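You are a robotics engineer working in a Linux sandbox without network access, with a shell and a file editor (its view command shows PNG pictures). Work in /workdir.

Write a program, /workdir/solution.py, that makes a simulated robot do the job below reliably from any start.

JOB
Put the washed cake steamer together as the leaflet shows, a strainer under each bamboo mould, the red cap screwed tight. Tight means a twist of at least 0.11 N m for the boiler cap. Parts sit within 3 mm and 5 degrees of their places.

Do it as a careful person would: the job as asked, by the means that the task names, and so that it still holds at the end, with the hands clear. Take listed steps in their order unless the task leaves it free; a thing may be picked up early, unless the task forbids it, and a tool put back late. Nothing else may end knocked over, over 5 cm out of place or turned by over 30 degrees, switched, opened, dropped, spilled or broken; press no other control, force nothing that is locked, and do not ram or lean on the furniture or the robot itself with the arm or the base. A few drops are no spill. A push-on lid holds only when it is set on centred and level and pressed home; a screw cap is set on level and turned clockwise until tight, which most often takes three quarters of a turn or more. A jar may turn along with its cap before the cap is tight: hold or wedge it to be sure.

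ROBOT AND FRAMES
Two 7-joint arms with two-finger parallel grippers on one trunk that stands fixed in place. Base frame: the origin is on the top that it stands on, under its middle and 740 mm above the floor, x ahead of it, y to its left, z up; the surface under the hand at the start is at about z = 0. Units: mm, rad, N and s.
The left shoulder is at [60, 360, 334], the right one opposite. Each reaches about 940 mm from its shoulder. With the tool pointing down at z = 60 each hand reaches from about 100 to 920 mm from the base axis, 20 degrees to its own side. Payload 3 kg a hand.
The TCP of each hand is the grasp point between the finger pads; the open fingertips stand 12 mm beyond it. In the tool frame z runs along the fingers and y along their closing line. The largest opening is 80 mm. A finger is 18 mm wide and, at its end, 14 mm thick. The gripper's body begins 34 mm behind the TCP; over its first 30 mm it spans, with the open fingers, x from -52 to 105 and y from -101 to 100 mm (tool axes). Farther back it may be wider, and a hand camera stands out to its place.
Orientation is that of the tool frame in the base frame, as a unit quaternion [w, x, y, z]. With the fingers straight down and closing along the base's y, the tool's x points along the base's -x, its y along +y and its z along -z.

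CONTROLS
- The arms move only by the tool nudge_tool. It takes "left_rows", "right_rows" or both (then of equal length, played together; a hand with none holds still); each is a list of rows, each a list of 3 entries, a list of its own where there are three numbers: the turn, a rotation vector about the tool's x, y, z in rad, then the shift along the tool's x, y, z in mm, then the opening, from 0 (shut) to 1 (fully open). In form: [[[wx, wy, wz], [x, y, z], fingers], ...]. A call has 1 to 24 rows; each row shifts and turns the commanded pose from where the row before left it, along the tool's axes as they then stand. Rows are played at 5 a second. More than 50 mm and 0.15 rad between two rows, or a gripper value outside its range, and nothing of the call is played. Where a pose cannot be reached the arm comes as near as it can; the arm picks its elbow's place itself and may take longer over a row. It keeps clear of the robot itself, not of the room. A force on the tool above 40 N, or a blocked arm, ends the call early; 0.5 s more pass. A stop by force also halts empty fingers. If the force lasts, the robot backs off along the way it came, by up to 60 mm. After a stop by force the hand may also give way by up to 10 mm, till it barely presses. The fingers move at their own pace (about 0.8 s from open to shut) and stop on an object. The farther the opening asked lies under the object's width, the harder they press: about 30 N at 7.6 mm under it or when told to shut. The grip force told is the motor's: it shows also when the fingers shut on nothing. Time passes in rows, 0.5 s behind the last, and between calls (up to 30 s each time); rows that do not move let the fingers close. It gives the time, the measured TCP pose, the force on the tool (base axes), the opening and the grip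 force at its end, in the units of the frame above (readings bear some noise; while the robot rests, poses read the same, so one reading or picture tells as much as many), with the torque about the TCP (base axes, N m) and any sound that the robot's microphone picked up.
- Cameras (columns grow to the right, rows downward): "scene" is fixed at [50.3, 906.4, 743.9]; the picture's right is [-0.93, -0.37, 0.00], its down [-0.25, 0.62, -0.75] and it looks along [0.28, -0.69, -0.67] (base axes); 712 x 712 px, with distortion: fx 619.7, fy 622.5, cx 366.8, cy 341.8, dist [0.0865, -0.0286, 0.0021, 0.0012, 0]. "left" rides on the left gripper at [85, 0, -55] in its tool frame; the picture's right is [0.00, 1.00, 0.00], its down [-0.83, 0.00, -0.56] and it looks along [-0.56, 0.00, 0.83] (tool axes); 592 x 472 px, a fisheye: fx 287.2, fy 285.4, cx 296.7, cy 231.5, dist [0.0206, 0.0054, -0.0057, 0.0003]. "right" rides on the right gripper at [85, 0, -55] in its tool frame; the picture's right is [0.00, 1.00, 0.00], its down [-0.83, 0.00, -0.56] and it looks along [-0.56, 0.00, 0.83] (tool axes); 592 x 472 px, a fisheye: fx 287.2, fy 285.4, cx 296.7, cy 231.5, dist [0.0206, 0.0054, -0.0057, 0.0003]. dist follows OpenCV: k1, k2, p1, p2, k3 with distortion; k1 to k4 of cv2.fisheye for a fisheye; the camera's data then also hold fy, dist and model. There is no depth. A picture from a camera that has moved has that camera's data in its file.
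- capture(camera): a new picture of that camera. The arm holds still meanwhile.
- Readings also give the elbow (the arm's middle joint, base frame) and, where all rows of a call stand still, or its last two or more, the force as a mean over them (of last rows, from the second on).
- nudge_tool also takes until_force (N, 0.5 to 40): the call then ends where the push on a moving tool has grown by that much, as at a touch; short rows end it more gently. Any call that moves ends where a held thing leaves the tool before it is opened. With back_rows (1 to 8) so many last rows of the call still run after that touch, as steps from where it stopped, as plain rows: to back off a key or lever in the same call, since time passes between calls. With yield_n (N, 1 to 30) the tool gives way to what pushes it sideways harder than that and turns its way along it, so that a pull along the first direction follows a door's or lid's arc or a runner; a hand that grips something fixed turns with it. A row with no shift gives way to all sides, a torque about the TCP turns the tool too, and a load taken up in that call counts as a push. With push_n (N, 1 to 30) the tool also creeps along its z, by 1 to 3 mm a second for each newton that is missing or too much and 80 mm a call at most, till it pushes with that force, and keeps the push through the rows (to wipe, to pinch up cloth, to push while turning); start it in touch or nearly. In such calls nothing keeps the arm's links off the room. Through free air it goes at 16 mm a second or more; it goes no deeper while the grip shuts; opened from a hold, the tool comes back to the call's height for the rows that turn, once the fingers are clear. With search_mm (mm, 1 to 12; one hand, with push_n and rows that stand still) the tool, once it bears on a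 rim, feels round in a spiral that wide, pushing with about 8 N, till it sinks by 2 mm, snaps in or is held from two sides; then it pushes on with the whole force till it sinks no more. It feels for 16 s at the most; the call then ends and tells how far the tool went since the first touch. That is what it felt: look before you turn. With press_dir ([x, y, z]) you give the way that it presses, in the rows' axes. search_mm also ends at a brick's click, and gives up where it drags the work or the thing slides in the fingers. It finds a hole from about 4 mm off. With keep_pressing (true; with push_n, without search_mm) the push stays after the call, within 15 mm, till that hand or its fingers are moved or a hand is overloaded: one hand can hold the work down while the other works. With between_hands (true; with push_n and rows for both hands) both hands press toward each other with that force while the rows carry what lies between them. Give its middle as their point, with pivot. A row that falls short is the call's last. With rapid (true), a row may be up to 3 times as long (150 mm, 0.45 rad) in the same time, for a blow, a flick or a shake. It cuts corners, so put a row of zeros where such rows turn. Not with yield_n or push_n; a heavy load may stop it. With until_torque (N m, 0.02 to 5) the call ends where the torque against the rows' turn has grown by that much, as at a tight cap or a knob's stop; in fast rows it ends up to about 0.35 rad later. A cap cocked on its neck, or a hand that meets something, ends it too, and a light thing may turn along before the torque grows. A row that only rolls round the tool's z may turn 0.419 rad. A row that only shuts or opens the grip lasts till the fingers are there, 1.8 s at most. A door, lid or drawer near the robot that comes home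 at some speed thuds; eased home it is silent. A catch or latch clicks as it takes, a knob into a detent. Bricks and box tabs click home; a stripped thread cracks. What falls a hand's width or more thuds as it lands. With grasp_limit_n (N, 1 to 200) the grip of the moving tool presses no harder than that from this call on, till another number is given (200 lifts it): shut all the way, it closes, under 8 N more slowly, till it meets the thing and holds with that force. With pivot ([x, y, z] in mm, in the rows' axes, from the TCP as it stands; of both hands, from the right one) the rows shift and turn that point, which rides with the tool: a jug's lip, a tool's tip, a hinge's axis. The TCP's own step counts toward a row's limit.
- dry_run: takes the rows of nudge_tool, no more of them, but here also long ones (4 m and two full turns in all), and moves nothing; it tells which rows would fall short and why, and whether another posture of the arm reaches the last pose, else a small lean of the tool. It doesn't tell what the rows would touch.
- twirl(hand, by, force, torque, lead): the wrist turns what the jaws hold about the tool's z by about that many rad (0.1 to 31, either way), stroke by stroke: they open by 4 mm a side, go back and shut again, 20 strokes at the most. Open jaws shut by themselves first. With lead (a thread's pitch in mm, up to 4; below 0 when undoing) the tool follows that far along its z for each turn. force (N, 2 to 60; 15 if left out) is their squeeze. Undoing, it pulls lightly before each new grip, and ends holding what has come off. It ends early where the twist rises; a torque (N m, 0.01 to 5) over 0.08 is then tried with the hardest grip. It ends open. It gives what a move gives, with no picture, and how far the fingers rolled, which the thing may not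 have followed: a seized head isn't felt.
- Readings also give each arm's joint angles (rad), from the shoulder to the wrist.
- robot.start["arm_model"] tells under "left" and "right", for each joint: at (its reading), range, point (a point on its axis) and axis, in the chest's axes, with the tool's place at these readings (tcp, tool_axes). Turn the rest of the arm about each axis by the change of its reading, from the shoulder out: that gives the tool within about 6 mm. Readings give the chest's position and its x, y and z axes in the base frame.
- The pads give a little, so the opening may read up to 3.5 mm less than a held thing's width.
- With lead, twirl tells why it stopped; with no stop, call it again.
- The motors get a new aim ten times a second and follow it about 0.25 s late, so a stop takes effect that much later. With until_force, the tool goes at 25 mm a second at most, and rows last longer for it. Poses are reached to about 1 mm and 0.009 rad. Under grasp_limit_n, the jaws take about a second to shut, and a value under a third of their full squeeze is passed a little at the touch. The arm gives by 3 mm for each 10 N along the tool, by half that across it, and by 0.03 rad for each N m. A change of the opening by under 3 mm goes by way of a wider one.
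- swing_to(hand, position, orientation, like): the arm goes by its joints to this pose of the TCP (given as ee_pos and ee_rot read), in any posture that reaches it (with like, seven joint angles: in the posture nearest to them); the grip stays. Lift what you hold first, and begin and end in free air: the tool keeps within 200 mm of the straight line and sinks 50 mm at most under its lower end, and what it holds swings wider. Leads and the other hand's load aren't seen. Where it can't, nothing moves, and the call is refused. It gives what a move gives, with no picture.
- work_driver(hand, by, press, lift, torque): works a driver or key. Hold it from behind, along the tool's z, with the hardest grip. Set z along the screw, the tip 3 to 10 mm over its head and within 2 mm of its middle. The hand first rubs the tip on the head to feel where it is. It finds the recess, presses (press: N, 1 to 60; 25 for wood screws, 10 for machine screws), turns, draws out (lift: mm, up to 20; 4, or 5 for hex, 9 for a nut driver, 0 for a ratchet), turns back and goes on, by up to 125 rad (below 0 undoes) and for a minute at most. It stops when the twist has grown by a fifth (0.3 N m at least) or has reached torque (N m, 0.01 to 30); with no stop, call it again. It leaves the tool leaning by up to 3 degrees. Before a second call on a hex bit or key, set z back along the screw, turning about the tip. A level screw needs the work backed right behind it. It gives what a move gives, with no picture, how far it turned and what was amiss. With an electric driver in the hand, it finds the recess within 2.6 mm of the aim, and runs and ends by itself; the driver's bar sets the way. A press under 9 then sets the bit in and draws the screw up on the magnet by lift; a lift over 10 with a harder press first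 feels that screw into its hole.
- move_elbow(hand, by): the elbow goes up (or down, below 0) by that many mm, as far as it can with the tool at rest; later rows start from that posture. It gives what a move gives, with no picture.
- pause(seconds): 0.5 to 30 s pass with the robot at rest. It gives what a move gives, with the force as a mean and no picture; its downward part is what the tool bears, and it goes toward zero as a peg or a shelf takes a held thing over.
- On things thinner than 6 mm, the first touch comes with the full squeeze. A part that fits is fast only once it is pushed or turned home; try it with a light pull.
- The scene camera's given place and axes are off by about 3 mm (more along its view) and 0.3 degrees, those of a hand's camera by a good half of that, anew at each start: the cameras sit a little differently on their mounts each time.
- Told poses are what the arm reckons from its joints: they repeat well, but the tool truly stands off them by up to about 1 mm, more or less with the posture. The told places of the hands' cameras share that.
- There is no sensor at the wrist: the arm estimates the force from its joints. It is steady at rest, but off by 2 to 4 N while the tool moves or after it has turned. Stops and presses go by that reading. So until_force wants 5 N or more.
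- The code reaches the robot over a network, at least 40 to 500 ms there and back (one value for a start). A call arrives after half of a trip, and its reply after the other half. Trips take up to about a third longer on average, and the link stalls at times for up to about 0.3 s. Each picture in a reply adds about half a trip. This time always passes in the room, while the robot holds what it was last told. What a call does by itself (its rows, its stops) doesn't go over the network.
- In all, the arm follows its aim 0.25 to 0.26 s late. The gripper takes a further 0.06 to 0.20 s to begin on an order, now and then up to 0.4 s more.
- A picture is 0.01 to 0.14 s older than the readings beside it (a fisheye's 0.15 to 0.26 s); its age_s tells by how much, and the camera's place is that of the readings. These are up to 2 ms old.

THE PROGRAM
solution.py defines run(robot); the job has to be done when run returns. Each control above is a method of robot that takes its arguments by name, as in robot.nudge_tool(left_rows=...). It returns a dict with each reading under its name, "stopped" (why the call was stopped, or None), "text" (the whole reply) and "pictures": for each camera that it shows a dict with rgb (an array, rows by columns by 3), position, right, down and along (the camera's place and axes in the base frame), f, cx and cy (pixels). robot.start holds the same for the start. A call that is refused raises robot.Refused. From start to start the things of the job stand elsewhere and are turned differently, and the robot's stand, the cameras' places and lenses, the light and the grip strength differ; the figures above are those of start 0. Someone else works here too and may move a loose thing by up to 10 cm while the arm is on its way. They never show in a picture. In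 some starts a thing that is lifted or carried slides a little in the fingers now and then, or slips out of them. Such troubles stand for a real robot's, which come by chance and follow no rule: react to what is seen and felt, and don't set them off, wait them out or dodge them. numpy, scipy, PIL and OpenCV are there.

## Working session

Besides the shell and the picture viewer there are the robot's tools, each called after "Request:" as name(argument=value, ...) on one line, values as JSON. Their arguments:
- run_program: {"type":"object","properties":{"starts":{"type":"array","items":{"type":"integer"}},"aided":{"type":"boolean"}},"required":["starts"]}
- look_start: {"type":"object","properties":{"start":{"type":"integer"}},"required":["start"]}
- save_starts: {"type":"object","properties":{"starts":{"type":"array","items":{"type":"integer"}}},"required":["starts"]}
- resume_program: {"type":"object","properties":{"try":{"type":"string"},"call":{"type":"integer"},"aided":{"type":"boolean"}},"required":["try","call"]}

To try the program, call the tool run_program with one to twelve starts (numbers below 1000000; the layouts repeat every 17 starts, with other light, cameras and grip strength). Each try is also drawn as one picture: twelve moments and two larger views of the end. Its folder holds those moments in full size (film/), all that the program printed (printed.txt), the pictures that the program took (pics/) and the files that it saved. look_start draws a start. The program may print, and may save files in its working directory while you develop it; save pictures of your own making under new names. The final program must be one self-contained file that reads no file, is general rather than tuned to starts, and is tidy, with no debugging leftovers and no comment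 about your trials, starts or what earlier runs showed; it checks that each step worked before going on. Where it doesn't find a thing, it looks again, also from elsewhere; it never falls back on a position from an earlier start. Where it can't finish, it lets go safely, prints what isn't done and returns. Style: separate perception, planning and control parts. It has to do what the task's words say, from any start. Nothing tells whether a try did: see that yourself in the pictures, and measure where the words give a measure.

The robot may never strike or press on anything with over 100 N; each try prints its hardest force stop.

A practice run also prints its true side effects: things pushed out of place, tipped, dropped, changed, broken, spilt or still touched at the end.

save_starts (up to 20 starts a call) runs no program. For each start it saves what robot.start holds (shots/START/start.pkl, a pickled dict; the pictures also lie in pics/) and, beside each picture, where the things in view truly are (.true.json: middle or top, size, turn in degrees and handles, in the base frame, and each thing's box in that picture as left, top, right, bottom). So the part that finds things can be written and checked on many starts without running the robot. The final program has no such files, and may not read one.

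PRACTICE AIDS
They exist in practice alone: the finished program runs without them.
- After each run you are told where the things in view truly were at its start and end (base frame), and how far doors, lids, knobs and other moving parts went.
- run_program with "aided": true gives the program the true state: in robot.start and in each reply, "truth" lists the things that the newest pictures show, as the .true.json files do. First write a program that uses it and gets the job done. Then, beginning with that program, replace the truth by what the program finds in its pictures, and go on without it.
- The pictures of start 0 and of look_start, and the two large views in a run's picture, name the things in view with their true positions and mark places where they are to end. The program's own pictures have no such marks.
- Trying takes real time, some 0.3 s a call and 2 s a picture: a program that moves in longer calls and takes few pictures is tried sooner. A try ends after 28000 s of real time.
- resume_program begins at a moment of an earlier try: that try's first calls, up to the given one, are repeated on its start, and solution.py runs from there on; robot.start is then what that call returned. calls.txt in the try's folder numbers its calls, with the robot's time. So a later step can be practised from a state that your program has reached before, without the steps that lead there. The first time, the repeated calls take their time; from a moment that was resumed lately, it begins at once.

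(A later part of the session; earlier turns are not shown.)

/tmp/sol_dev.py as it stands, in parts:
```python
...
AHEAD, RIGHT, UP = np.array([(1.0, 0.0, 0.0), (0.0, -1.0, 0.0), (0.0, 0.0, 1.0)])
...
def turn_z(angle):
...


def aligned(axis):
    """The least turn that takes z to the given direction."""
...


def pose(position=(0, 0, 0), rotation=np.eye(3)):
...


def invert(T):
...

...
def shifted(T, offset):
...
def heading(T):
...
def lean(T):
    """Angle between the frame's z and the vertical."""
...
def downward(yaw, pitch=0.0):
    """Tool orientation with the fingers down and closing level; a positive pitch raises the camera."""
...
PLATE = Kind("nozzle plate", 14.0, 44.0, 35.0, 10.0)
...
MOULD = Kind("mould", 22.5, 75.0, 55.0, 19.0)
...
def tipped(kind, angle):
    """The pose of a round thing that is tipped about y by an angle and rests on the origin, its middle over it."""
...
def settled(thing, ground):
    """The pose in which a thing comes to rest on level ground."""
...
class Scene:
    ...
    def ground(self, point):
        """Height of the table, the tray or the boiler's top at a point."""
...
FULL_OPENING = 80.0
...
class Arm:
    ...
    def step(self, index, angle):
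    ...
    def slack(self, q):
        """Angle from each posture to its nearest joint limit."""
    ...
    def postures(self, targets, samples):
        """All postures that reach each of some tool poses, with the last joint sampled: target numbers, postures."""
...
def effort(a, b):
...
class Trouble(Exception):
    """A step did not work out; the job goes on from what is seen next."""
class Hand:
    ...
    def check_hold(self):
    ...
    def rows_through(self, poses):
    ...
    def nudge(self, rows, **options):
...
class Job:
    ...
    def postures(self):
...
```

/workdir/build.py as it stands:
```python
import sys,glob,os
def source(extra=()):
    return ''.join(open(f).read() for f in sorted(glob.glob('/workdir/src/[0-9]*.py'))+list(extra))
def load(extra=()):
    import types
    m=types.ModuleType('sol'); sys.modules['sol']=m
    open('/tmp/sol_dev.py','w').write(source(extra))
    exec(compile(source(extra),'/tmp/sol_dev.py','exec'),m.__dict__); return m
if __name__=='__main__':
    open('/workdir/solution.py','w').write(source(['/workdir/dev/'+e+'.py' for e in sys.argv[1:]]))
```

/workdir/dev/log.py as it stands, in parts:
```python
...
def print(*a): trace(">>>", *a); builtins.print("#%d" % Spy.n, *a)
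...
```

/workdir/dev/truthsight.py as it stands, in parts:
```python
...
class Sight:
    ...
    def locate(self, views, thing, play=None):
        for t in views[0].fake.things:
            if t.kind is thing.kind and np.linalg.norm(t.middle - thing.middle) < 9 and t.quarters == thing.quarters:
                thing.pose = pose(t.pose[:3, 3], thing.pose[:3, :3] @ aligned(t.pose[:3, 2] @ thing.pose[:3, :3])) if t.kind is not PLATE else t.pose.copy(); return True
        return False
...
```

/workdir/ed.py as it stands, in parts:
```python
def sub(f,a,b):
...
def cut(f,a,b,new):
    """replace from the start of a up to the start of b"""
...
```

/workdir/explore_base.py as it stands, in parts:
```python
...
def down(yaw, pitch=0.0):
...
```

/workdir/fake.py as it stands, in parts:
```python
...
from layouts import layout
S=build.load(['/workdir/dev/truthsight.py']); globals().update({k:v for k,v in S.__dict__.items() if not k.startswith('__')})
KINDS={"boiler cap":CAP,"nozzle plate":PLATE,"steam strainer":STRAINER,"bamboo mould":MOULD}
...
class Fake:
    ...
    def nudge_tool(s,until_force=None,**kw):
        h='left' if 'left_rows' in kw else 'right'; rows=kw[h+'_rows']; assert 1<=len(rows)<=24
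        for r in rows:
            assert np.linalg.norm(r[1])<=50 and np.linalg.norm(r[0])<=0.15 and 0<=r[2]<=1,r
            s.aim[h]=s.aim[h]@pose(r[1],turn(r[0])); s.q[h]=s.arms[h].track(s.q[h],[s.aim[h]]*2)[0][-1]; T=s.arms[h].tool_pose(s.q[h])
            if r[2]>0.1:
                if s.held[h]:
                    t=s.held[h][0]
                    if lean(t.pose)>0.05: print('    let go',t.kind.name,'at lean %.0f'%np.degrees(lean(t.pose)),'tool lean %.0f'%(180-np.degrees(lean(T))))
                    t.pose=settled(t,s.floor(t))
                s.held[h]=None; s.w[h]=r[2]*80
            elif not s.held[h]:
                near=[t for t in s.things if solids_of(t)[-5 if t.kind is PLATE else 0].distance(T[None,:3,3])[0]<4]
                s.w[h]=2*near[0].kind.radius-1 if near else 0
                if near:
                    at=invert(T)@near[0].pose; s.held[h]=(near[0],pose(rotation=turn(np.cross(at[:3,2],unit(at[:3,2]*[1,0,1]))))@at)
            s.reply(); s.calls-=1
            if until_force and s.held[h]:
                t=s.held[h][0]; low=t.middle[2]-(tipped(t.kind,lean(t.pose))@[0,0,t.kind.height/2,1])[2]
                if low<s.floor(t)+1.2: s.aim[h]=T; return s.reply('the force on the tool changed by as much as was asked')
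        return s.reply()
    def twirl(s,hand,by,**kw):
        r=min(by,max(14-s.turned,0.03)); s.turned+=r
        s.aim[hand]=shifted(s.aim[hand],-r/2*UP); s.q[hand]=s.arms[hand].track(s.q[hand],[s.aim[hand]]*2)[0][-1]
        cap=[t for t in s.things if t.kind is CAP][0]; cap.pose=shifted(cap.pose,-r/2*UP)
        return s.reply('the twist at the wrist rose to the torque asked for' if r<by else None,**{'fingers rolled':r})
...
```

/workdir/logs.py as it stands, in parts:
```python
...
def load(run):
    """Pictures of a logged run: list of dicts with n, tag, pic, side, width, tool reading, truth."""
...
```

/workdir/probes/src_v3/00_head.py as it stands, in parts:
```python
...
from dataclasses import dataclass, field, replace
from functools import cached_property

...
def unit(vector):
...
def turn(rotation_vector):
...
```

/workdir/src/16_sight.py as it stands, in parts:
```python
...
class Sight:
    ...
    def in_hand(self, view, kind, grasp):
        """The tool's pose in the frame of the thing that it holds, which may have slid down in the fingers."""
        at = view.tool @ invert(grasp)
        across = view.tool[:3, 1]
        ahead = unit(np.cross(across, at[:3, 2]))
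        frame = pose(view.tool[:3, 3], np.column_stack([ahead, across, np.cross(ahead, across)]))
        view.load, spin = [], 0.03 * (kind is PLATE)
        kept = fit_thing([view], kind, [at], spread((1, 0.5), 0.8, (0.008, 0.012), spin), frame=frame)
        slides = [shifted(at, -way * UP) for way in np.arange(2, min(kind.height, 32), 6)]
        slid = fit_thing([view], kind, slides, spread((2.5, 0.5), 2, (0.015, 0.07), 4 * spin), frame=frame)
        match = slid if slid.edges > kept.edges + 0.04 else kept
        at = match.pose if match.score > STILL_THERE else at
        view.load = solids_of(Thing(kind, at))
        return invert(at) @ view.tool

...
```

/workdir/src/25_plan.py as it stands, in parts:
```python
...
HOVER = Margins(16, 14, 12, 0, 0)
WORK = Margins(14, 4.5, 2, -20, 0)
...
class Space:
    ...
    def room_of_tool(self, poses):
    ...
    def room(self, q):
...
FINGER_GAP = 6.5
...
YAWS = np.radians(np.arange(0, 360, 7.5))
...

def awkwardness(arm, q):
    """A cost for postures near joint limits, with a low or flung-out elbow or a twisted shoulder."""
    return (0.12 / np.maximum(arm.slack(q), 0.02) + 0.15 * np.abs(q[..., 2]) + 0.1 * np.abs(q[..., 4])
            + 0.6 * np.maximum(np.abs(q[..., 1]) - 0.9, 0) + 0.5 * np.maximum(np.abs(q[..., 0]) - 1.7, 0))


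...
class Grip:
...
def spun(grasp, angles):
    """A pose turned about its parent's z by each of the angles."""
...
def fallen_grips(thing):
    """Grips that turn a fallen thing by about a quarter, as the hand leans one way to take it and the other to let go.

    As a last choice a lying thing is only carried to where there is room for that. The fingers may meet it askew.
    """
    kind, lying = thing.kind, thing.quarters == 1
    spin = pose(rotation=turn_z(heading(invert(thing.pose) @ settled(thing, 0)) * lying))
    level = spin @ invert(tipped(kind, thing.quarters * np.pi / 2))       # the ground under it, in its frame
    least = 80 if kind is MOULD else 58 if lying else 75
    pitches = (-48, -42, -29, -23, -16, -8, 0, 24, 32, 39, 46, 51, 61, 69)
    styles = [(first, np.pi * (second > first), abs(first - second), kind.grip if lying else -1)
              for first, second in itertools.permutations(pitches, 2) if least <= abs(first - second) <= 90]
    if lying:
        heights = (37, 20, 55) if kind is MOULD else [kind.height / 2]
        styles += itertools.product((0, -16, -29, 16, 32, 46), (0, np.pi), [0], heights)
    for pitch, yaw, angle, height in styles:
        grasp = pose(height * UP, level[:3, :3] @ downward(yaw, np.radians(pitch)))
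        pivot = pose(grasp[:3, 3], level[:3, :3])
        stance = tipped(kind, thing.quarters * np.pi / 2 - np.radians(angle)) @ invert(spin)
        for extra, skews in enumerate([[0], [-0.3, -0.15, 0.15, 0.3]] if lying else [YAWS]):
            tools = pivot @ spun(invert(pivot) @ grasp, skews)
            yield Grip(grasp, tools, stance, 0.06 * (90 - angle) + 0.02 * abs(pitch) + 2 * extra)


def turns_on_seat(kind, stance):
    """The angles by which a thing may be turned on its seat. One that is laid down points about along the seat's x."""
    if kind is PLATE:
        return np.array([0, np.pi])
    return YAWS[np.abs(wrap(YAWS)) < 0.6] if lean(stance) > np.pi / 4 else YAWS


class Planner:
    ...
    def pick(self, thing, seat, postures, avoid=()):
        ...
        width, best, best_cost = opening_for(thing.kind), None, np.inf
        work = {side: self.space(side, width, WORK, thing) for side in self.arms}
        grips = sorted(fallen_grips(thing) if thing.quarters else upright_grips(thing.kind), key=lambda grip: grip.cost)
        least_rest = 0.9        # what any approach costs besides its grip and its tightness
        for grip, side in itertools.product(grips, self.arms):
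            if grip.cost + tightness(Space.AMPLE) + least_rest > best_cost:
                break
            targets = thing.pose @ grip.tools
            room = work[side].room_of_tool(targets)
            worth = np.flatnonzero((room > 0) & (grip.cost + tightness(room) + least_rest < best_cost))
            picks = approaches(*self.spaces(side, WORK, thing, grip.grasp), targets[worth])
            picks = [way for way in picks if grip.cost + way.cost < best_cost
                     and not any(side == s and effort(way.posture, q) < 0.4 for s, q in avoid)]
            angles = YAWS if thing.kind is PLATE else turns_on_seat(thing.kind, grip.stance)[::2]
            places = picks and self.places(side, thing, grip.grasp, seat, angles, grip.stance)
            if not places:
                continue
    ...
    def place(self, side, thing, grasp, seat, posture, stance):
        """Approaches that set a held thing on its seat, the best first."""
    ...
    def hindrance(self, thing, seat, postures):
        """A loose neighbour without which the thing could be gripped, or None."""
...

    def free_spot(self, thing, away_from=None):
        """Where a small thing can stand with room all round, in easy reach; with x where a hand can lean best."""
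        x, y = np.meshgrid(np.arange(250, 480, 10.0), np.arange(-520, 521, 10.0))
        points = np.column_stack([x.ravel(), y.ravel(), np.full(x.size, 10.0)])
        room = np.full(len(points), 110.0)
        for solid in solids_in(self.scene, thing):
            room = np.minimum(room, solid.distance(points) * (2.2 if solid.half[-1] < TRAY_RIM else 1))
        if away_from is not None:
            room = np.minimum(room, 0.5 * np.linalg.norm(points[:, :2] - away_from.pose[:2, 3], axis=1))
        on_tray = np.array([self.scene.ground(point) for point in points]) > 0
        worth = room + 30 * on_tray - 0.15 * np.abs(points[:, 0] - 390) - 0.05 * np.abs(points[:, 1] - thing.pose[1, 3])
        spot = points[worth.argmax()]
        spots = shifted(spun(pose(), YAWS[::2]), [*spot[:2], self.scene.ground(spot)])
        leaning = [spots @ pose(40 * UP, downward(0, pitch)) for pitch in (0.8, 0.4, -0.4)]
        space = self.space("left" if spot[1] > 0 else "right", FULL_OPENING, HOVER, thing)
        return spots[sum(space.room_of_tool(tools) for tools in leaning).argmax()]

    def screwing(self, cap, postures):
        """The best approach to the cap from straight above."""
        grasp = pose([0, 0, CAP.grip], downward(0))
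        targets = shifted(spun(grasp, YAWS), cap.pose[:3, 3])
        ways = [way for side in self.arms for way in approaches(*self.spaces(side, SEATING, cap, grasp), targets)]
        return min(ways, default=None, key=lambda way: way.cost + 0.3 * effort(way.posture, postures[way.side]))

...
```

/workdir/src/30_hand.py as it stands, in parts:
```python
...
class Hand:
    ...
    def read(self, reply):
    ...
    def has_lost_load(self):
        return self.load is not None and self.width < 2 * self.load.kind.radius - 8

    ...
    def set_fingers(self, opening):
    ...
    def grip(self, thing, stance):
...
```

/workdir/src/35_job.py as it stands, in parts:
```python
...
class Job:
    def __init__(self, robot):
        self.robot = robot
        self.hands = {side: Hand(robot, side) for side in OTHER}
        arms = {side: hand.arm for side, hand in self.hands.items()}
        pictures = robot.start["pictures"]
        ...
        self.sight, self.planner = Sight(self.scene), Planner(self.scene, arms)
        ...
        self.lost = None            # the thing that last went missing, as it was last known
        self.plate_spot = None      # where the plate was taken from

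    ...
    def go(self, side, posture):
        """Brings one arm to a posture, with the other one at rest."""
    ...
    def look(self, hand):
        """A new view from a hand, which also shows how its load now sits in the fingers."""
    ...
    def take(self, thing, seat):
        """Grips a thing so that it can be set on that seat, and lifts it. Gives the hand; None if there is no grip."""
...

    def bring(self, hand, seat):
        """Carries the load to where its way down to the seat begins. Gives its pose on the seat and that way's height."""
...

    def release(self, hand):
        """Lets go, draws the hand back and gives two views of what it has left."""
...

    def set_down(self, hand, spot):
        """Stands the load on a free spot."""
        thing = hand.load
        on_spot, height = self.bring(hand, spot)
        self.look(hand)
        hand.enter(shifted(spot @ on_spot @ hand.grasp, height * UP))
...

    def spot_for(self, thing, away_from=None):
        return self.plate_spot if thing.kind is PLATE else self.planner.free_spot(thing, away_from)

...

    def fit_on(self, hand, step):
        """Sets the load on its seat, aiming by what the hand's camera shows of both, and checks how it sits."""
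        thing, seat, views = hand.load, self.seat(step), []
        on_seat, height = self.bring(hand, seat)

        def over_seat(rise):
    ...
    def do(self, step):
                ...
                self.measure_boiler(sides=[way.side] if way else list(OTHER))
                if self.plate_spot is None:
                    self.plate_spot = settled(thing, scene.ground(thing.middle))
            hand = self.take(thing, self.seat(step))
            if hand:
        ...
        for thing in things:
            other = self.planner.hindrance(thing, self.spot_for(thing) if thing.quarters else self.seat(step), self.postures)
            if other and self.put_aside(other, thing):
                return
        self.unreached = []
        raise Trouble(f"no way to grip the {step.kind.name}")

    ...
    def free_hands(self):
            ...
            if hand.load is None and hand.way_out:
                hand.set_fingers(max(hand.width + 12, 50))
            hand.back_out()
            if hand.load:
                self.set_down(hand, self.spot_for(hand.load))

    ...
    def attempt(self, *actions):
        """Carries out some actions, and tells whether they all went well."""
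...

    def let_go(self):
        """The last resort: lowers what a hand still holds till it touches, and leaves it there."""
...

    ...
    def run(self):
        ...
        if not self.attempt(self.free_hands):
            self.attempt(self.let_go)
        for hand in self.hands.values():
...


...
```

```bash
cd /workdir && export OMP_NUM_THREADS=1 OPENBLAS_NUM_THREADS=1; python3 - <<'EOF'
from ed import *
sub('25_plan.py','''One that is laid down points about along the seat's x."""''','''One that stays lying points about along the seat's x."""''')
sub('25_plan.py','if lean(stance) > np.pi / 4 else YAWS','if abs(stance[2, 2]) < 0.01 else YAWS')
sub('25_plan.py','least <= abs(first - second) <= 90]','least <= abs(first - second) < 90]')
cut('25_plan.py','    def free_spot(','        x, y = np.meshgrid','''    def free_spots(self, thing, away_from=None):
        """Some places where a small thing can stand with room all round, in easy reach; with x where a hand can lean best."""
''')
cut('25_plan.py','        spot = points[worth.argmax()]','    def screwing','''        for _ in range(4):
            best = worth.argmax()
            x, y, _ = points[best]
            worth[np.linalg.norm(points - points[best], axis=1) < 90] = -np.inf
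            if room[best] > thing.kind.height / 2 + 15:
                spots = shifted(spun(pose(), YAWS[::2]), [x, y, self.scene.ground(points[best])])
                space = self.space("left" if y > 0 else "right", FULL_OPENING, HOVER, thing)
                yield spots[sum(space.room_of_tool(spots @ pose(40 * UP, downward(0, pitch))) for pitch in (0.8, 0.4, -0.4)).argmax()]

''')
cut('35_job.py','    def spot_for(','    def fit_on','''    def spots_for(self, thing, away_from=None):
        return [self.plate_spot] if thing.kind is PLATE else list(self.planner.free_spots(thing, away_from))

    def put_aside(self, thing, away_from=None):
        """Moves a thing to a free spot, a quarter turn nearer to upright if it has fallen. False if it cannot be gripped."""
        for spot in self.spots_for(thing, away_from):
            hand = self.take(thing, spot)
            if hand:
                self.set_down(hand, [spot])
                return True
        return False

''')
cut('35_job.py','    def bring(','    def release','''    def bring(self, hand, seats):
        """Carries the load to where its way down to one of some seats begins.

        Gives that seat, the load's pose on it and the height of the way down.
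        """
        self.look(hand)
        for seat in seats:
            for way in self.planner.place(hand.side, hand.load, hand.grasp, seat, hand.posture, hand.stance)[:12:3]:
                on_seat = invert(seat) @ way.poses[2] @ invert(hand.grasp)
                if self.go(hand.side, way.posture):
                    return seat, on_seat, way.poses[1, 2, 3] - way.poses[2, 2, 3]
        raise Trouble(f"no way to bring the {hand.load.kind.name} to its place")

''')
sub('35_job.py','''    def set_down(self, hand, spot):
        """Stands the load on a free spot."""
        thing = hand.load
        on_spot, height = self.bring(hand, spot)
''','''    def set_down(self, hand, spots):
        """Stands the load on one of some free spots."""
        thing = hand.load
        spot, on_spot, height = self.bring(hand, spots)
''')
sub('35_job.py','''        thing, seat, views = hand.load, self.seat(step), []
        on_seat, height = self.bring(hand, seat)
''','''        thing, views = hand.load, []
        seat, on_seat, height = self.bring(hand, [self.seat(step)])
''')
sub('35_job.py','''            other = self.planner.hindrance(thing, self.spot_for(thing) if thing.quarters else self.seat(step), self.postures)
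            if other and self.put_aside(other, thing):
                return
''','''            for seat in self.spots_for(thing)[:1] if thing.quarters else [self.seat(step)]:
                other = self.planner.hindrance(thing, seat, self.postures)
                if other and self.put_aside(other, thing):
                    return
''')
sub('35_job.py','self.set_down(hand, self.spot_for(hand.load))','self.set_down(hand, self.spots_for(hand.load))')
sub('35_job.py','''                if self.plate_spot is None:
                    self.plate_spot = settled(thing, scene.ground(thing.middle))
''','''                self.plate_spots.append(settled(thing, scene.ground(thing.middle)))
''')
sub('35_job.py','return [self.plate_spot] if thing.kind is PLATE','return self.plate_spots[:1] if thing.kind is PLATE')
sub('35_job.py','self.plate_spot = None      # where the plate was taken from','self.plate_spots = []       # where the plate was taken from')
EOF
(python3 t_right.py c 2 0 12 > my/r_m.txt 2>&1 &); python3 t_right.py s 2 0 12 | grep -v "let go"; sleep 15; grep -v "let go" my/r_m.txt
```

```text
0 [195.1 282.   13.5] dir 0 gap 136 OK 5s
1 [213.4 108.8   9.5] dir 0 gap 42 OK 5s
2 [225.1  11.8   9.5] dir 0 gap 30 OK 3s
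3 [169.7 533.    9.5] dir 0 gap 251 OK 4s
4 [310.7 240.3  13.5] dir 0 gap 80 OK 11s
5 [233.6 101.1   9.5] dir 0 gap 22 OK 4s
6 [271.3 324.9  13.5] dir 0 gap 57 OK 6s
7 [ 470.2 -122.9    9.5] dir 0 gap 55 OK 4s
8 [256.7 233.6  13.5] dir 0 gap 74 OK 6s
9 [ 170.5 -101.7    9.5] dir 0 gap 54 OK 8s
10 [290.8 267.5  13.5] dir 0 gap 108 OK 12s
11 [301.2 194.7  13.5] dir 0 gap 150 OK 7s
12 of 12
0 [181.1 -79.9   9. ] dir 0 gap 74 OK 6s
1 [445.2   0.8   9. ] dir 113 gap 30 no grip q2 2s
2 [ 212.5 -167.4    9. ] dir -143 gap 43 no grip q2 2s
3 [ 284.9 -238.8   13. ] dir 0 gap 50 OK 5s
4 [ 292.5 -244.3   13. ] dir 0 gap 72 OK 8s
5 [ 348.3 -130.7    9. ] dir -115 gap 21 no grip q2 2s
6 [ 353.5 -215.5   13. ] dir 0 gap 97 OK 10s
7 [ 445.2 -215.6    9. ] dir -178 gap 30 no grip q2 2s
8 [ 220.3 -189.7   13. ] dir 0 gap 87 OK 9s
9 [ 217.3 -170.9    9. ] dir 0 gap 38 OK 6s
10 [ 296.  -311.4   13. ] dir 0 gap 82 OK 6s
11 [ 411.9 -528.6   13. ] dir 0 gap 64 OK 7s
8 of 12
```

```bash
cd /workdir && export OMP_NUM_THREADS=1 OPENBLAS_NUM_THREADS=1; cat > dev/drop.py <<'EOF'


# ---------------------------------------------------------------- development only: lets the first thing of each kind fall
_fit_on, _dropped = Job.fit_on, set()
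def _drop_fit_on(self, hand, step):
    if step.kind is PLATE or step.kind in _dropped: return _fit_on(self, hand, step)
    _dropped.add(step.kind); thing = hand.load
    rng = np.random.default_rng(int(abs(self.scene.fixed_camera.sum()) * 10) + len(_dropped))
    tilt = np.radians(rng.choice([70, 85]) if step.kind is MOULD else rng.choice([85, 100]))
    space = self.planner.space(hand.side, hand.width, HOVER, thing, hand.grasp)
    for rise in (55, 75, 100, 130):
      for spot in self.spots_for(thing)[:2]:
        tools = np.concatenate([shifted(spot, rise * UP) @ spun(tipped(thing.kind, tilt) @ pose(rotation=turn_z(s)) @ hand.grasp, YAWS[::2]) for s in (-heading(hand.grasp), np.pi - heading(hand.grasp))])
        n, q = hand.arm.postures(tools, 48)
        if not len(q): continue
        q = q[(space.room(q) > 5) & (hand.arm.slack(q) > 0.1)]
        for posture in q[np.argsort(effort(q, hand.posture))][:9:3]:
            if self.go(hand.side, posture):
                print("DROP", thing.kind.name, thing.middle, np.degrees(tilt))
                hand.opening = 70; hand.nudge(hand.rows_through([hand.aim] * 3)); hand.opening = 0; hand.nudge(hand.rows_through([hand.aim]))
                hand.check_hold()
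    print("no drop")
    return _fit_on(self, hand, step)
Job.fit_on = _drop_fit_on
EOF
sed -i "s#^S=build.load(\['/workdir/dev/truthsight.py'\])#import os\nS=build.load(['/workdir/dev/truthsight.py']+['/workdir/dev/drop.py']*('DROP' in os.environ))#" fake.py
(DROP=1 python3 fake.py 0 2 3 5 7 9 > my/f1.txt 2>&1 &) ; python3 fake.py 0.15 0 1 2 3 4 5 6 7 8 9; cat my/f1.txt
```

```text
    drop strainer [339. 224.  20.] 1
Trouble: the strainer has left the fingers
    let go strainer at lean 90 tool lean 16
    let go strainer at lean 29 tool lean 29
    drop strainer [285. 260.  20.] 1
Trouble: the strainer has left the fingers
    let go strainer at lean 29 tool lean 29
The steamer is put together.
0 done [1, 1, 1, 1, 1, 1, 1, 1, 1, 1] calls 265 pics 118 41s
    drop strainer [333. 417.  14.] 2
Trouble: the strainer has left the fingers
    let go strainer at lean 105 tool lean 46
    drop strainer [391. 445.  14.] 2
Trouble: the strainer has left the fingers
    let go strainer at lean 105 tool lean 46
    let go strainer at lean 16 tool lean 51
The steamer is put together.
1 done [1, 1, 1, 1, 1, 1, 1, 1, 1, 1] calls 276 pics 118 48s
    drop strainer [217.  23.  16.] 1
Trouble: the strainer has left the fingers
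Trouble: no way to grip the strainer
Trouble: no way to grip the strainer
Trouble: no way to grip the strainer
Trouble: no way to grip the strainer
Trouble: no way to grip the strainer
Trouble: no way to grip the strainer
Trouble: no way to grip the strainer
Not done: strainer not fitted, mould not fitted, mould not fitted, mould not fitted, mould not fitted
2 done [1, 1, 1, 1, 1, 0, 0, 0, 0, 0] calls 132 pics 55 83s
    drop cap [ 450. -431.   22.] 1
Trouble: the cap has left the fingers
Trouble: no way to grip the cap
Trouble: no way to grip the cap
Trouble: no way to grip the cap
Trouble: no way to grip the cap
Trouble: no way to grip the cap
Trouble: no way to grip the cap
Not done: cap not fitted, nozzle plate not fitted, strainer not fitted, strainer not fitted, strainer not fitted, strainer not fitted, mould not fitted, mould not fitted, mould not fitted, mould not fitted, cap not tight
3 done [0, 0, 0, 0, 0, 0, 0, 0, 0, 0] calls 29 pics 9 62s
    drop strainer [292. 295.  20.] 1
Trouble: the strainer has left the fingers
    let go strainer at lean 28 tool lean 46
The steamer is put together.
4 done [1, 1, 1, 1, 1, 1, 1, 1, 1, 1] calls 224 pics 102 26s
    drop strainer [329. 295.  20.] 1
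Trouble: the strainer has left the fingers
    let go strainer at lean 16 tool lean 51
The steamer is put together.
5 done [1, 1, 1, 1, 1, 1, 1, 1, 1, 1] calls 224 pics 102 22s
    drop mould [ 397. -357.   27.] 1
Trouble: the mould has left the fingers
    drop mould [ 439. -296.   26.] 1
Trouble: the mould has left the fingers
    let go mould at lean 5 tool lean 69
The steamer is put together.
6 done [1, 1, 1, 1, 1, 1, 1, 1, 1, 1] calls 236 pics 106 25s
    drop strainer [ 234. -211.   16.] 1
Trouble: the strainer has left the fingers
Trouble: no way to grip the strainer
Trouble: no way to grip the strainer
Trouble: no way to grip the strainer
Trouble: no way to grip the strainer
Trouble: no way to grip the strainer
Trouble: no way to grip the strainer
Trouble: no way to grip the strainer
Not done: strainer not fitted, mould not fitted, mould not fitted, mould not fitted, mould not fitted
7 done [1, 1, 1, 1, 1, 0, 0, 0, 0, 0] calls 129 pics 55 83s
    drop strainer [334. 327.  14.] 2
Trouble: the strainer has left the fingers
    let go strainer at lean 105 tool lean 46
    let go strainer at lean 16 tool lean 51
The steamer is put together.
8 done [1, 1, 1, 1, 1, 1, 1, 1, 1, 1] calls 242 pics 108 26s
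    drop mould [ 497. -170.   23.] 1
Trouble: the mould has left the fingers
Trouble: no way to grip the mould
Trouble: no way to grip the mould
Trouble: no way to grip the mould
Trouble: no way to grip the mould
Trouble: no way to grip the mould
Trouble: no way to grip the mould
Trouble: no way to grip the mould
Not done: mould not fitted
9 done [1, 1, 1, 1, 1, 1, 1, 1, 1, 0] calls 197 pics 88 66s
no drop
no drop
no drop
The steamer is put together.
2 done [1, 1, 1, 1, 1, 1, 1, 1, 1, 1] calls 214 pics 93 269s
The steamer is put together.
3 done [1, 1, 1, 1, 1, 1, 1, 1, 1, 1] calls 199 pics 92 21s
The steamer is put together.
5 done [1, 1, 1, 1, 1, 1, 1, 1, 1, 1] calls 198 pics 92 18s
The steamer is put together.
7 done [1, 1, 1, 1, 1, 1, 1, 1, 1, 1] calls 212 pics 93 20s
The steamer is put together.
9 done [1, 1, 1, 1, 1, 1, 1, 1, 1, 1] calls 203 pics 93 20s
```

```bash
cd /workdir && export OMP_NUM_THREADS=1 OPENBLAS_NUM_THREADS=1; grep -n "opening_for\|stance" src/*.py | grep -v "stances\|distance"
```

```text
src/00_head.py:95:    """Distance and angle between two poses."""
src/25_plan.py:205:def opening_for(kind):
src/25_plan.py:227:    stance: np.ndarray = None       # of a grip: how the thing is to stand when it is let go
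src/25_plan.py:309:    stance: np.ndarray      # the thing's pose over its seat when it is let go
src/25_plan.py:347:        stance = tipped(kind, thing.quarters * np.pi / 2 - np.radians(angle)) @ invert(spin)
src/25_plan.py:350:            yield Grip(grasp, tools, stance, 0.06 * (90 - angle) + 0.02 * abs(pitch) + 2 * extra)
src/25_plan.py:353:def turns_on_seat(kind, stance):
src/25_plan.py:357:    return YAWS[np.abs(wrap(YAWS)) < 0.6] if abs(stance[2, 2]) < 0.01 else YAWS
src/25_plan.py:386:        width = opening_for(thing.kind)
src/25_plan.py:390:    def places(self, side, thing, grasp, seat, angles, stance):
src/25_plan.py:391:        """Approaches that bring a thing, held by that grasp, to a stance on its seat, turned by any of the angles."""
src/25_plan.py:393:        return approaches(*self.spaces(side, SEATING, thing, grasp), seat @ spun(stance @ grasp, angles), aside)
src/25_plan.py:397:        width, best, best_cost = opening_for(thing.kind), None, np.inf
src/25_plan.py:410:            angles = YAWS if thing.kind is PLATE else turns_on_seat(thing.kind, grip.stance)[::2]
src/25_plan.py:411:            places = picks and self.places(side, thing, grip.grasp, seat, angles, grip.stance)
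src/25_plan.py:422:                best, best_cost = replace(picks[cost.argmin()], stance=grip.stance), cost.min()
src/25_plan.py:424:                    best.stance = grip.stance @ grip.grasp @ invert(grip.tools[worth[best.choice]])
src/25_plan.py:427:    def place(self, side, thing, grasp, seat, posture, stance):
src/25_plan.py:429:        ways = self.places(side, thing, grasp, seat, turns_on_seat(thing.kind, stance), stance)
src/30_hand.py:18:        self.stance = None                      # how that thing is to stand when it is let go
src/30_hand.py:113:    def grip(self, thing, stance):
src/30_hand.py:119:        self.load, self.grasp, self.stance = thing, invert(pose(rotation=square) @ at), stance
src/35_job.py:194:            hand, width = self.hands[way.side], opening_for(thing.kind)
src/35_job.py:221:            hand.grip(thing, way.stance)
src/35_job.py:233:            for way in self.planner.place(hand.side, hand.load, hand.grasp, seat, hand.posture, hand.stance)[:12:3]:
src/35_job.py:241:        hand.set_fingers(opening_for(hand.load.kind))
src/35_job.py:311:        hand.set_fingers(opening_for(CAP))
src/35_job.py:327:        hand.set_fingers(opening_for(CAP))
src/35_job.py:426:                hand.set_fingers(opening_for(hand.load.kind))
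```

```bash
cd /workdir && export OMP_NUM_THREADS=1 OPENBLAS_NUM_THREADS=1; python3 - <<'EOF'
from ed import *
cut('25_plan.py','def opening_for(kind):','def awkwardness','''def is_endwise(grasp):
    """Whether the fingers shut on a thing's ends."""
    return abs(grasp[2, 1]) > 0.7


def span(kind, grasp):
    return kind.height if is_endwise(grasp) else 2 * kind.radius


def opening_for(kind, grasp=pose()):
    return min(span(kind, grasp) + (4 if kind is PLATE else 2) * FINGER_GAP, FULL_OPENING)


''')
sub('25_plan.py','    stance: np.ndarray = None       # of a grip: how the thing is to stand when it is let go\n','    grip: "Grip" = None\n')
sub('25_plan.py','        width = opening_for(thing.kind)\n','        width = opening_for(thing.kind, grasp)\n')
sub('25_plan.py','''        width, best, best_cost = opening_for(thing.kind), None, np.inf
        work = {side: self.space(side, width, WORK, thing) for side in self.arms}
''','''        best, best_cost = None, np.inf
        work = cache(lambda side, width: self.space(side, width, WORK, thing))
''')
sub('25_plan.py','room = work[side].room_of_tool(targets)','room = work(side, opening_for(thing.kind, grip.grasp)).room_of_tool(targets)')
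sub('00_head.py','from functools import cached_property','from functools import cache, cached_property')
sub('25_plan.py','''                best, best_cost = replace(picks[cost.argmin()], stance=grip.stance), cost.min()
                if thing.quarters == 2:
                    best.stance = grip.stance @ grip.grasp @ invert(grip.tools[worth[best.choice]])
''','''                best, best_cost = replace(picks[cost.argmin()], grip=grip), cost.min()
                if thing.quarters == 2:
                    best.grip = replace(grip, stance=grip.stance @ grip.grasp @ invert(grip.tools[worth[best.choice]]))
''')
cut('25_plan.py','    As a last choice a lying','def turns_on_seat','''    As a last choice a lying thing is only carried to where there is room for that, by its sides or by its ends.
    The fingers may meet a lying thing askew.
    """
    kind, lying = thing.kind, thing.quarters == 1
    spin = pose(rotation=turn_z(heading(invert(thing.pose) @ settled(thing, 0)) * lying))
    level = (spin @ invert(tipped(kind, thing.quarters * np.pi / 2)))[:3, :3]       # the ground's axes in its frame
    least = 80 if kind is MOULD else 58 if lying else 75
    pitches = (-48, -42, -29, -23, -16, -8, 0, 24, 32, 39, 46, 51, 61, 69)
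    styles = [(first, np.pi * (second > first), abs(first - second), (kind.grip if lying else -1) * UP)
              for first, second in itertools.permutations(pitches, 2) if least <= abs(first - second) < 90]
    if lying:
        pitches, middle = (0, -16, -29, 16, 32, 46), kind.height / 2 * UP
        points = [middle, middle - 18 * UP, middle + 18 * UP] if kind is MOULD else [middle]
        styles += itertools.product(pitches, (0, np.pi), [0], points)
        styles += itertools.product(pitches, (np.pi / 2, -np.pi / 2), [0], [middle + (kind.radius - 7) * level[:, 2]])
    for pitch, yaw, angle, point in styles:
        grasp, pivot = pose(point, level @ downward(yaw, np.radians(pitch))), pose(point, level)
        stance = tipped(kind, thing.quarters * np.pi / 2 - np.radians(angle)) @ invert(spin)
        cost = 0.06 * (90 - angle) + 0.02 * abs(pitch) + 3 * is_endwise(grasp)
        yield Grip(grasp, pivot @ spun(invert(pivot) @ grasp, [0] if lying else YAWS), stance, cost)
        if lying and opening_for(kind, grasp) < FULL_OPENING:
            yield Grip(grasp, pivot @ spun(invert(pivot) @ grasp, (-0.3, -0.15, 0.15, 0.3)), stance, cost + 2)


''')
sub('30_hand.py','self.width < 2 * self.load.kind.radius - 8','self.width < span(self.load.kind, self.grasp) - 8')
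cut('30_hand.py','    def grip(','    def twirl','''    def grip(self, thing, grip):
        """Shuts the fingers on a thing, which turns it square to them."""
        self.set_fingers(0.0)
        if abs(self.width - span(thing.kind, grip.grasp) + 1) > 3:
            raise Trouble(f"the fingers shut to {self.width:.0f} mm, which is no {thing.kind.name}")
        at = invert(self.pose) @ thing.pose
        axis = unit(at[:3, 2] * ((0, 1, 0) if is_endwise(grip.grasp) else (1, 0, 1)))
        self.load, self.stance = thing, grip.stance
        self.grasp = invert(pose(rotation=turn(np.cross(at[:3, 2], axis))) @ at)

    def let_go(self):
        self.set_fingers(opening_for(self.load.kind, self.grasp))

''')
sub('35_job.py','hand, width = self.hands[way.side], opening_for(thing.kind)','hand, width = self.hands[way.side], opening_for(thing.kind, way.grip.grasp)')
sub('35_job.py','hand.grip(thing, way.stance)','hand.grip(thing, way.grip)')
sub('35_job.py','''        hand.set_fingers(opening_for(hand.load.kind))
        hand.move''','''        hand.let_go()
        hand.move''')
sub('35_job.py','''                hand.set_fingers(opening_for(hand.load.kind))
''','''                hand.let_go()
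''')
sub('35_job.py','def let_go(self):','def put_down_anywhere(self):')
sub('35_job.py','self.attempt(self.let_go)','self.attempt(self.put_down_anywhere)')
sub('35_job.py','hand.set_fingers(max(hand.width + 12, 50))','hand.set_fingers(np.clip(hand.width + 12, 50, FULL_OPENING))')
sub('16_sight.py','ahead = unit(np.cross(across, at[:3, 2]))','ahead = unit(np.cross(across, UP))')
s=open('fake.py').read()
s=s.replace("s.w[h]=2*near[0].kind.radius-1 if near else 0","s.w[h]=span(near[0].kind,invert(near[0].pose)@T)-1 if near else 0")
s=s.replace("unit(at[:3,2]*[1,0,1])","unit(at[:3,2]*([0,1,0] if is_endwise(invert(at)) else [1,0,1]))")
open('fake.py','w').write(s)
s=open('dev/drop.py').read()
s=s.replace("            if self.go(hand.side, posture):","""            global find_way
            keep = find_way; find_way = lambda space, a, b, rng, *rest: keep(space, a, b, rng)
            ok = self.go(hand.side, posture); find_way = keep
            if ok:""").replace("_dropped = Job.fit_on, set()","_x = Job.fit_on, 0").replace("    if step.kind is PLATE or","    _dropped = self.__dict__.setdefault('_dropped', set())\n    if step.kind is PLATE or")
open('dev/drop.py','w').write(s)
EOF
(DROP=1 python3 fake.py 0 2 3 5  > my/f1.txt 2>&1 &) ; python3 fake.py 0.15 2 3 7 9 10 11 12 13 14 15 16; cat my/f1.txt
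```

```text
    drop strainer [217.  23.  16.] 1
Trouble: the strainer has left the fingers
    let go strainer at lean 90 tool lean 32
    let go strainer at lean 22 tool lean 29
The steamer is put together.
2 done [1, 1, 1, 1, 1, 1, 1, 1, 1, 1] calls 256 pics 109 27s
    drop cap [ 450. -431.   22.] 1
Trouble: the cap has left the fingers
    let go cap at lean 90 tool lean 0
    let go cap at lean 23 tool lean 51
    drop strainer [306. 564.  16.] 1
Trouble: the strainer has left the fingers
    let go strainer at lean 23 tool lean 51
The steamer is put together.
3 done [1, 1, 1, 1, 1, 1, 1, 1, 1, 1] calls 269 pics 118 34s
    drop strainer [ 234. -211.   16.] 1
Trouble: the strainer has left the fingers
Trouble: no way to grip the strainer
Trouble: no way to grip the strainer
Trouble: no way to grip the strainer
Trouble: no way to grip the strainer
Trouble: no way to grip the strainer
Trouble: no way to grip the strainer
Trouble: no way to grip the strainer
Not done: strainer not fitted, mould not fitted, mould not fitted, mould not fitted, mould not fitted
7 done [1, 1, 1, 1, 1, 0, 0, 0, 0, 0] calls 129 pics 55 96s
    drop mould [ 497. -170.   23.] 1
Trouble: the mould has left the fingers
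Trouble: no way to grip the mould
Trouble: no way to grip the mould
Trouble: no way to grip the mould
Trouble: no way to grip the mould
Trouble: no way to grip the mould
Trouble: no way to grip the mould
Trouble: no way to grip the mould
Not done: mould not fitted
9 done [1, 1, 1, 1, 1, 1, 1, 1, 1, 0] calls 197 pics 88 72s
    drop strainer [272. 285.  13.] 2
Trouble: the strainer has left the fingers
    let go strainer at lean 100 tool lean 51
    let go strainer at lean 22 tool lean 29
The steamer is put together.
10 done [1, 1, 1, 1, 1, 1, 1, 1, 1, 1] calls 242 pics 108 24s
    drop cap [ 379. -647.   13.] 2
Trouble: the cap has left the fingers
    let go cap at lean 105 tool lean 29
    let go cap at lean 90 tool lean 16
    let go cap at lean 29 tool lean 29
The steamer is put together.
11 done [1, 1, 1, 1, 1, 1, 1, 1, 1, 1] calls 271 pics 121 46s
    drop strainer [ 222. -264.   16.] 1
Trouble: the strainer has left the fingers
Trouble: no way to grip the strainer
Trouble: no way to grip the strainer
Trouble: no way to grip the strainer
Trouble: no way to grip the strainer
Trouble: no way to grip the strainer
Trouble: no way to grip the strainer
Trouble: no way to grip the strainer
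Not done: strainer not fitted, mould not fitted, mould not fitted, mould not fitted, mould not fitted
12 done [1, 1, 1, 1, 1, 0, 0, 0, 0, 0] calls 134 pics 55 99s
    drop strainer [399.  12.  14.] 2
Trouble: the strainer has left the fingers
    let go strainer at lean 105 tool lean 29
    let go strainer at lean 31 tool lean 51
The steamer is put together.
13 done [1, 1, 1, 1, 1, 1, 1, 1, 1, 1] calls 254 pics 109 34s
    drop mould [379. 221.  27.] 1
Trouble: the mould has left the fingers
Trouble: the mould is no longer where it was
Trouble: the mould is no longer where it was
Trouble: the mould is no longer where it was
Trouble: the mould is no longer where it was
Trouble: the mould is no longer where it was
Trouble: the mould is no longer where it was
Not done: mould not fitted, mould not fitted
14 done [1, 1, 1, 1, 1, 1, 1, 1, 0, 0] calls 206 pics 95 41s
    drop strainer [271. 401.  20.] 1
Trouble: the strainer has left the fingers
    let go strainer at lean 90 tool lean 16
    let go strainer at lean 16 tool lean 51
    drop strainer [209.   3.  10.] 2
Trouble: the strainer has left the fingers
Trouble: no way to grip the strainer
Trouble: no way to grip the strainer
Trouble: no way to grip the strainer
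Trouble: no way to grip the strainer
Trouble: no way to grip the strainer
Trouble: no way to grip the strainer
Trouble: no way to grip the strainer
Not done: strainer not fitted, mould not fitted, mould not fitted, mould not fitted, mould not fitted
15 done [1, 1, 1, 1, 1, 0, 0, 0, 0, 0] calls 160 pics 70 63s
Still running in the background as job /tmp/bash_jobs.1000/da4a31e47407 (pid 2025).
```

```bash
cd /workdir && export OMP_NUM_THREADS=1 OPENBLAS_NUM_THREADS=1; sleep 20; cat my/f1.txt; tail -5 /tmp/bash_jobs.1000/da4a31e47407/stdout; python3 - <<'EOF'
s=open('dev/truthsight.py').read()
s=s.replace("thing.pose = pose(t.pose[:3, 3], thing.pose[:3, :3] @ aligned(t.pose[:3, 2] @ thing.pose[:3, :3])) if t.kind is not PLATE else t.pose.copy(); return True","axis = t.pose[:3, 2] * np.sign(t.pose[:3, 2] @ thing.pose[:3, 2]); thing.pose = pose(t.middle - axis * t.kind.height / 2, thing.pose[:3, :3] @ aligned(axis @ thing.pose[:3, :3])) if t.kind is not PLATE else t.pose.copy(); return True")
open('dev/truthsight.py','w').write(s)
EOF
ps aux | grep fake
```

```text
DROP cap [ 450.         -320.          153.78177703] 100.0
    let go cap at lean 100 tool lean 84
Trouble: the cap has left the fingers
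    let go cap at lean 28 tool lean 46
DROP strainer [390.         200.         151.40658174] 100.0
    let go strainer at lean 100 tool lean 100
Trouble: the strainer has left the fingers
    let go strainer at lean 23 tool lean 51
DROP mould [ 450.         -320.           92.96883934] 70.0
    let go mould at lean 70 tool lean 70
Trouble: the mould has left the fingers
    let go mould at lean 6 tool lean 61
The steamer is put together.
2 done [1, 1, 1, 1, 1, 1, 1, 1, 1, 1] calls 311 pics 120 33s
DROP cap [ 470.        -250.         123.2140036] 85.0
    let go cap at lean 85 tool lean 77
Trouble: the cap has left the fingers
    let go cap at lean 15 tool lean 46
DROP strainer [390.         360.          95.76709473] 85.0
    let go strainer at lean 85 tool lean 85
Trouble: the strainer has left the fingers
    let go strainer at lean 16 tool lean 51
DROP mould [ 430.         -390.           92.96883934] 70.0
    let go mould at lean 70 tool lean 70
Trouble: the mould has left the fingers
The steamer is put together.
3 done [1, 1, 1, 1, 1, 1, 1, 1, 1, 1] calls 300 pics 119 32s
DROP cap [ 340.         -360.          153.78177703] 100.0
    let go cap at lean 100 tool lean 100
Trouble: the cap has left the fingers
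    let go cap at lean 28 tool lean 39
DROP strainer [390.         360.          95.76709473] 85.0
    let go strainer at lean 85 tool lean 85
Trouble: the strainer has left the fingers
    let go strainer at lean 16 tool lean 51
DROP mould [390.         270.          92.96883934] 70.0
    let go mould at lean 70 tool lean 62
Trouble: the mould has left the fingers
    let go mould at lean 5 tool lean 69
The steamer is put together.
5 done [1, 1, 1, 1, 1, 1, 1, 1, 1, 1] calls 290 pics 119 29s
Trouble: no way to grip the strainer
Trouble: no way to grip the strainer
Trouble: no way to grip the strainer
Not done: strainer not fitted, mould not fitted, mould not fitted, mould not fitted, mould not fitted
15 done [1, 1, 1, 1, 1, 0, 0, 0, 0, 0] calls 160 pics 70 63s
agent     2052  0.0  0.0   4320  2640 ?        S    04:58   0:00 grep fake
```

```bash
cd /workdir && python3 build.py log drop; sleep 45; tail -12 /tmp/bash_jobs.1000/da4a31e47407/stdout;  ps aux | grep fake.py | head -2
```

```text
    let go strainer at lean 16 tool lean 51
    drop strainer [209.   3.  10.] 2
Trouble: the strainer has left the fingers
Trouble: no way to grip the strainer
Trouble: no way to grip the strainer
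Trouble: no way to grip the strainer
Trouble: no way to grip the strainer
Trouble: no way to grip the strainer
Trouble: no way to grip the strainer
Trouble: no way to grip the strainer
Not done: strainer not fitted, mould not fitted, mould not fitted, mould not fitted, mould not fitted
15 done [1, 1, 1, 1, 1, 0, 0, 0, 0, 0] calls 160 pics 70 63s
agent     2072  0.0  0.0   4320  2644 ?        S    04:59   0:00 grep fake.py
```

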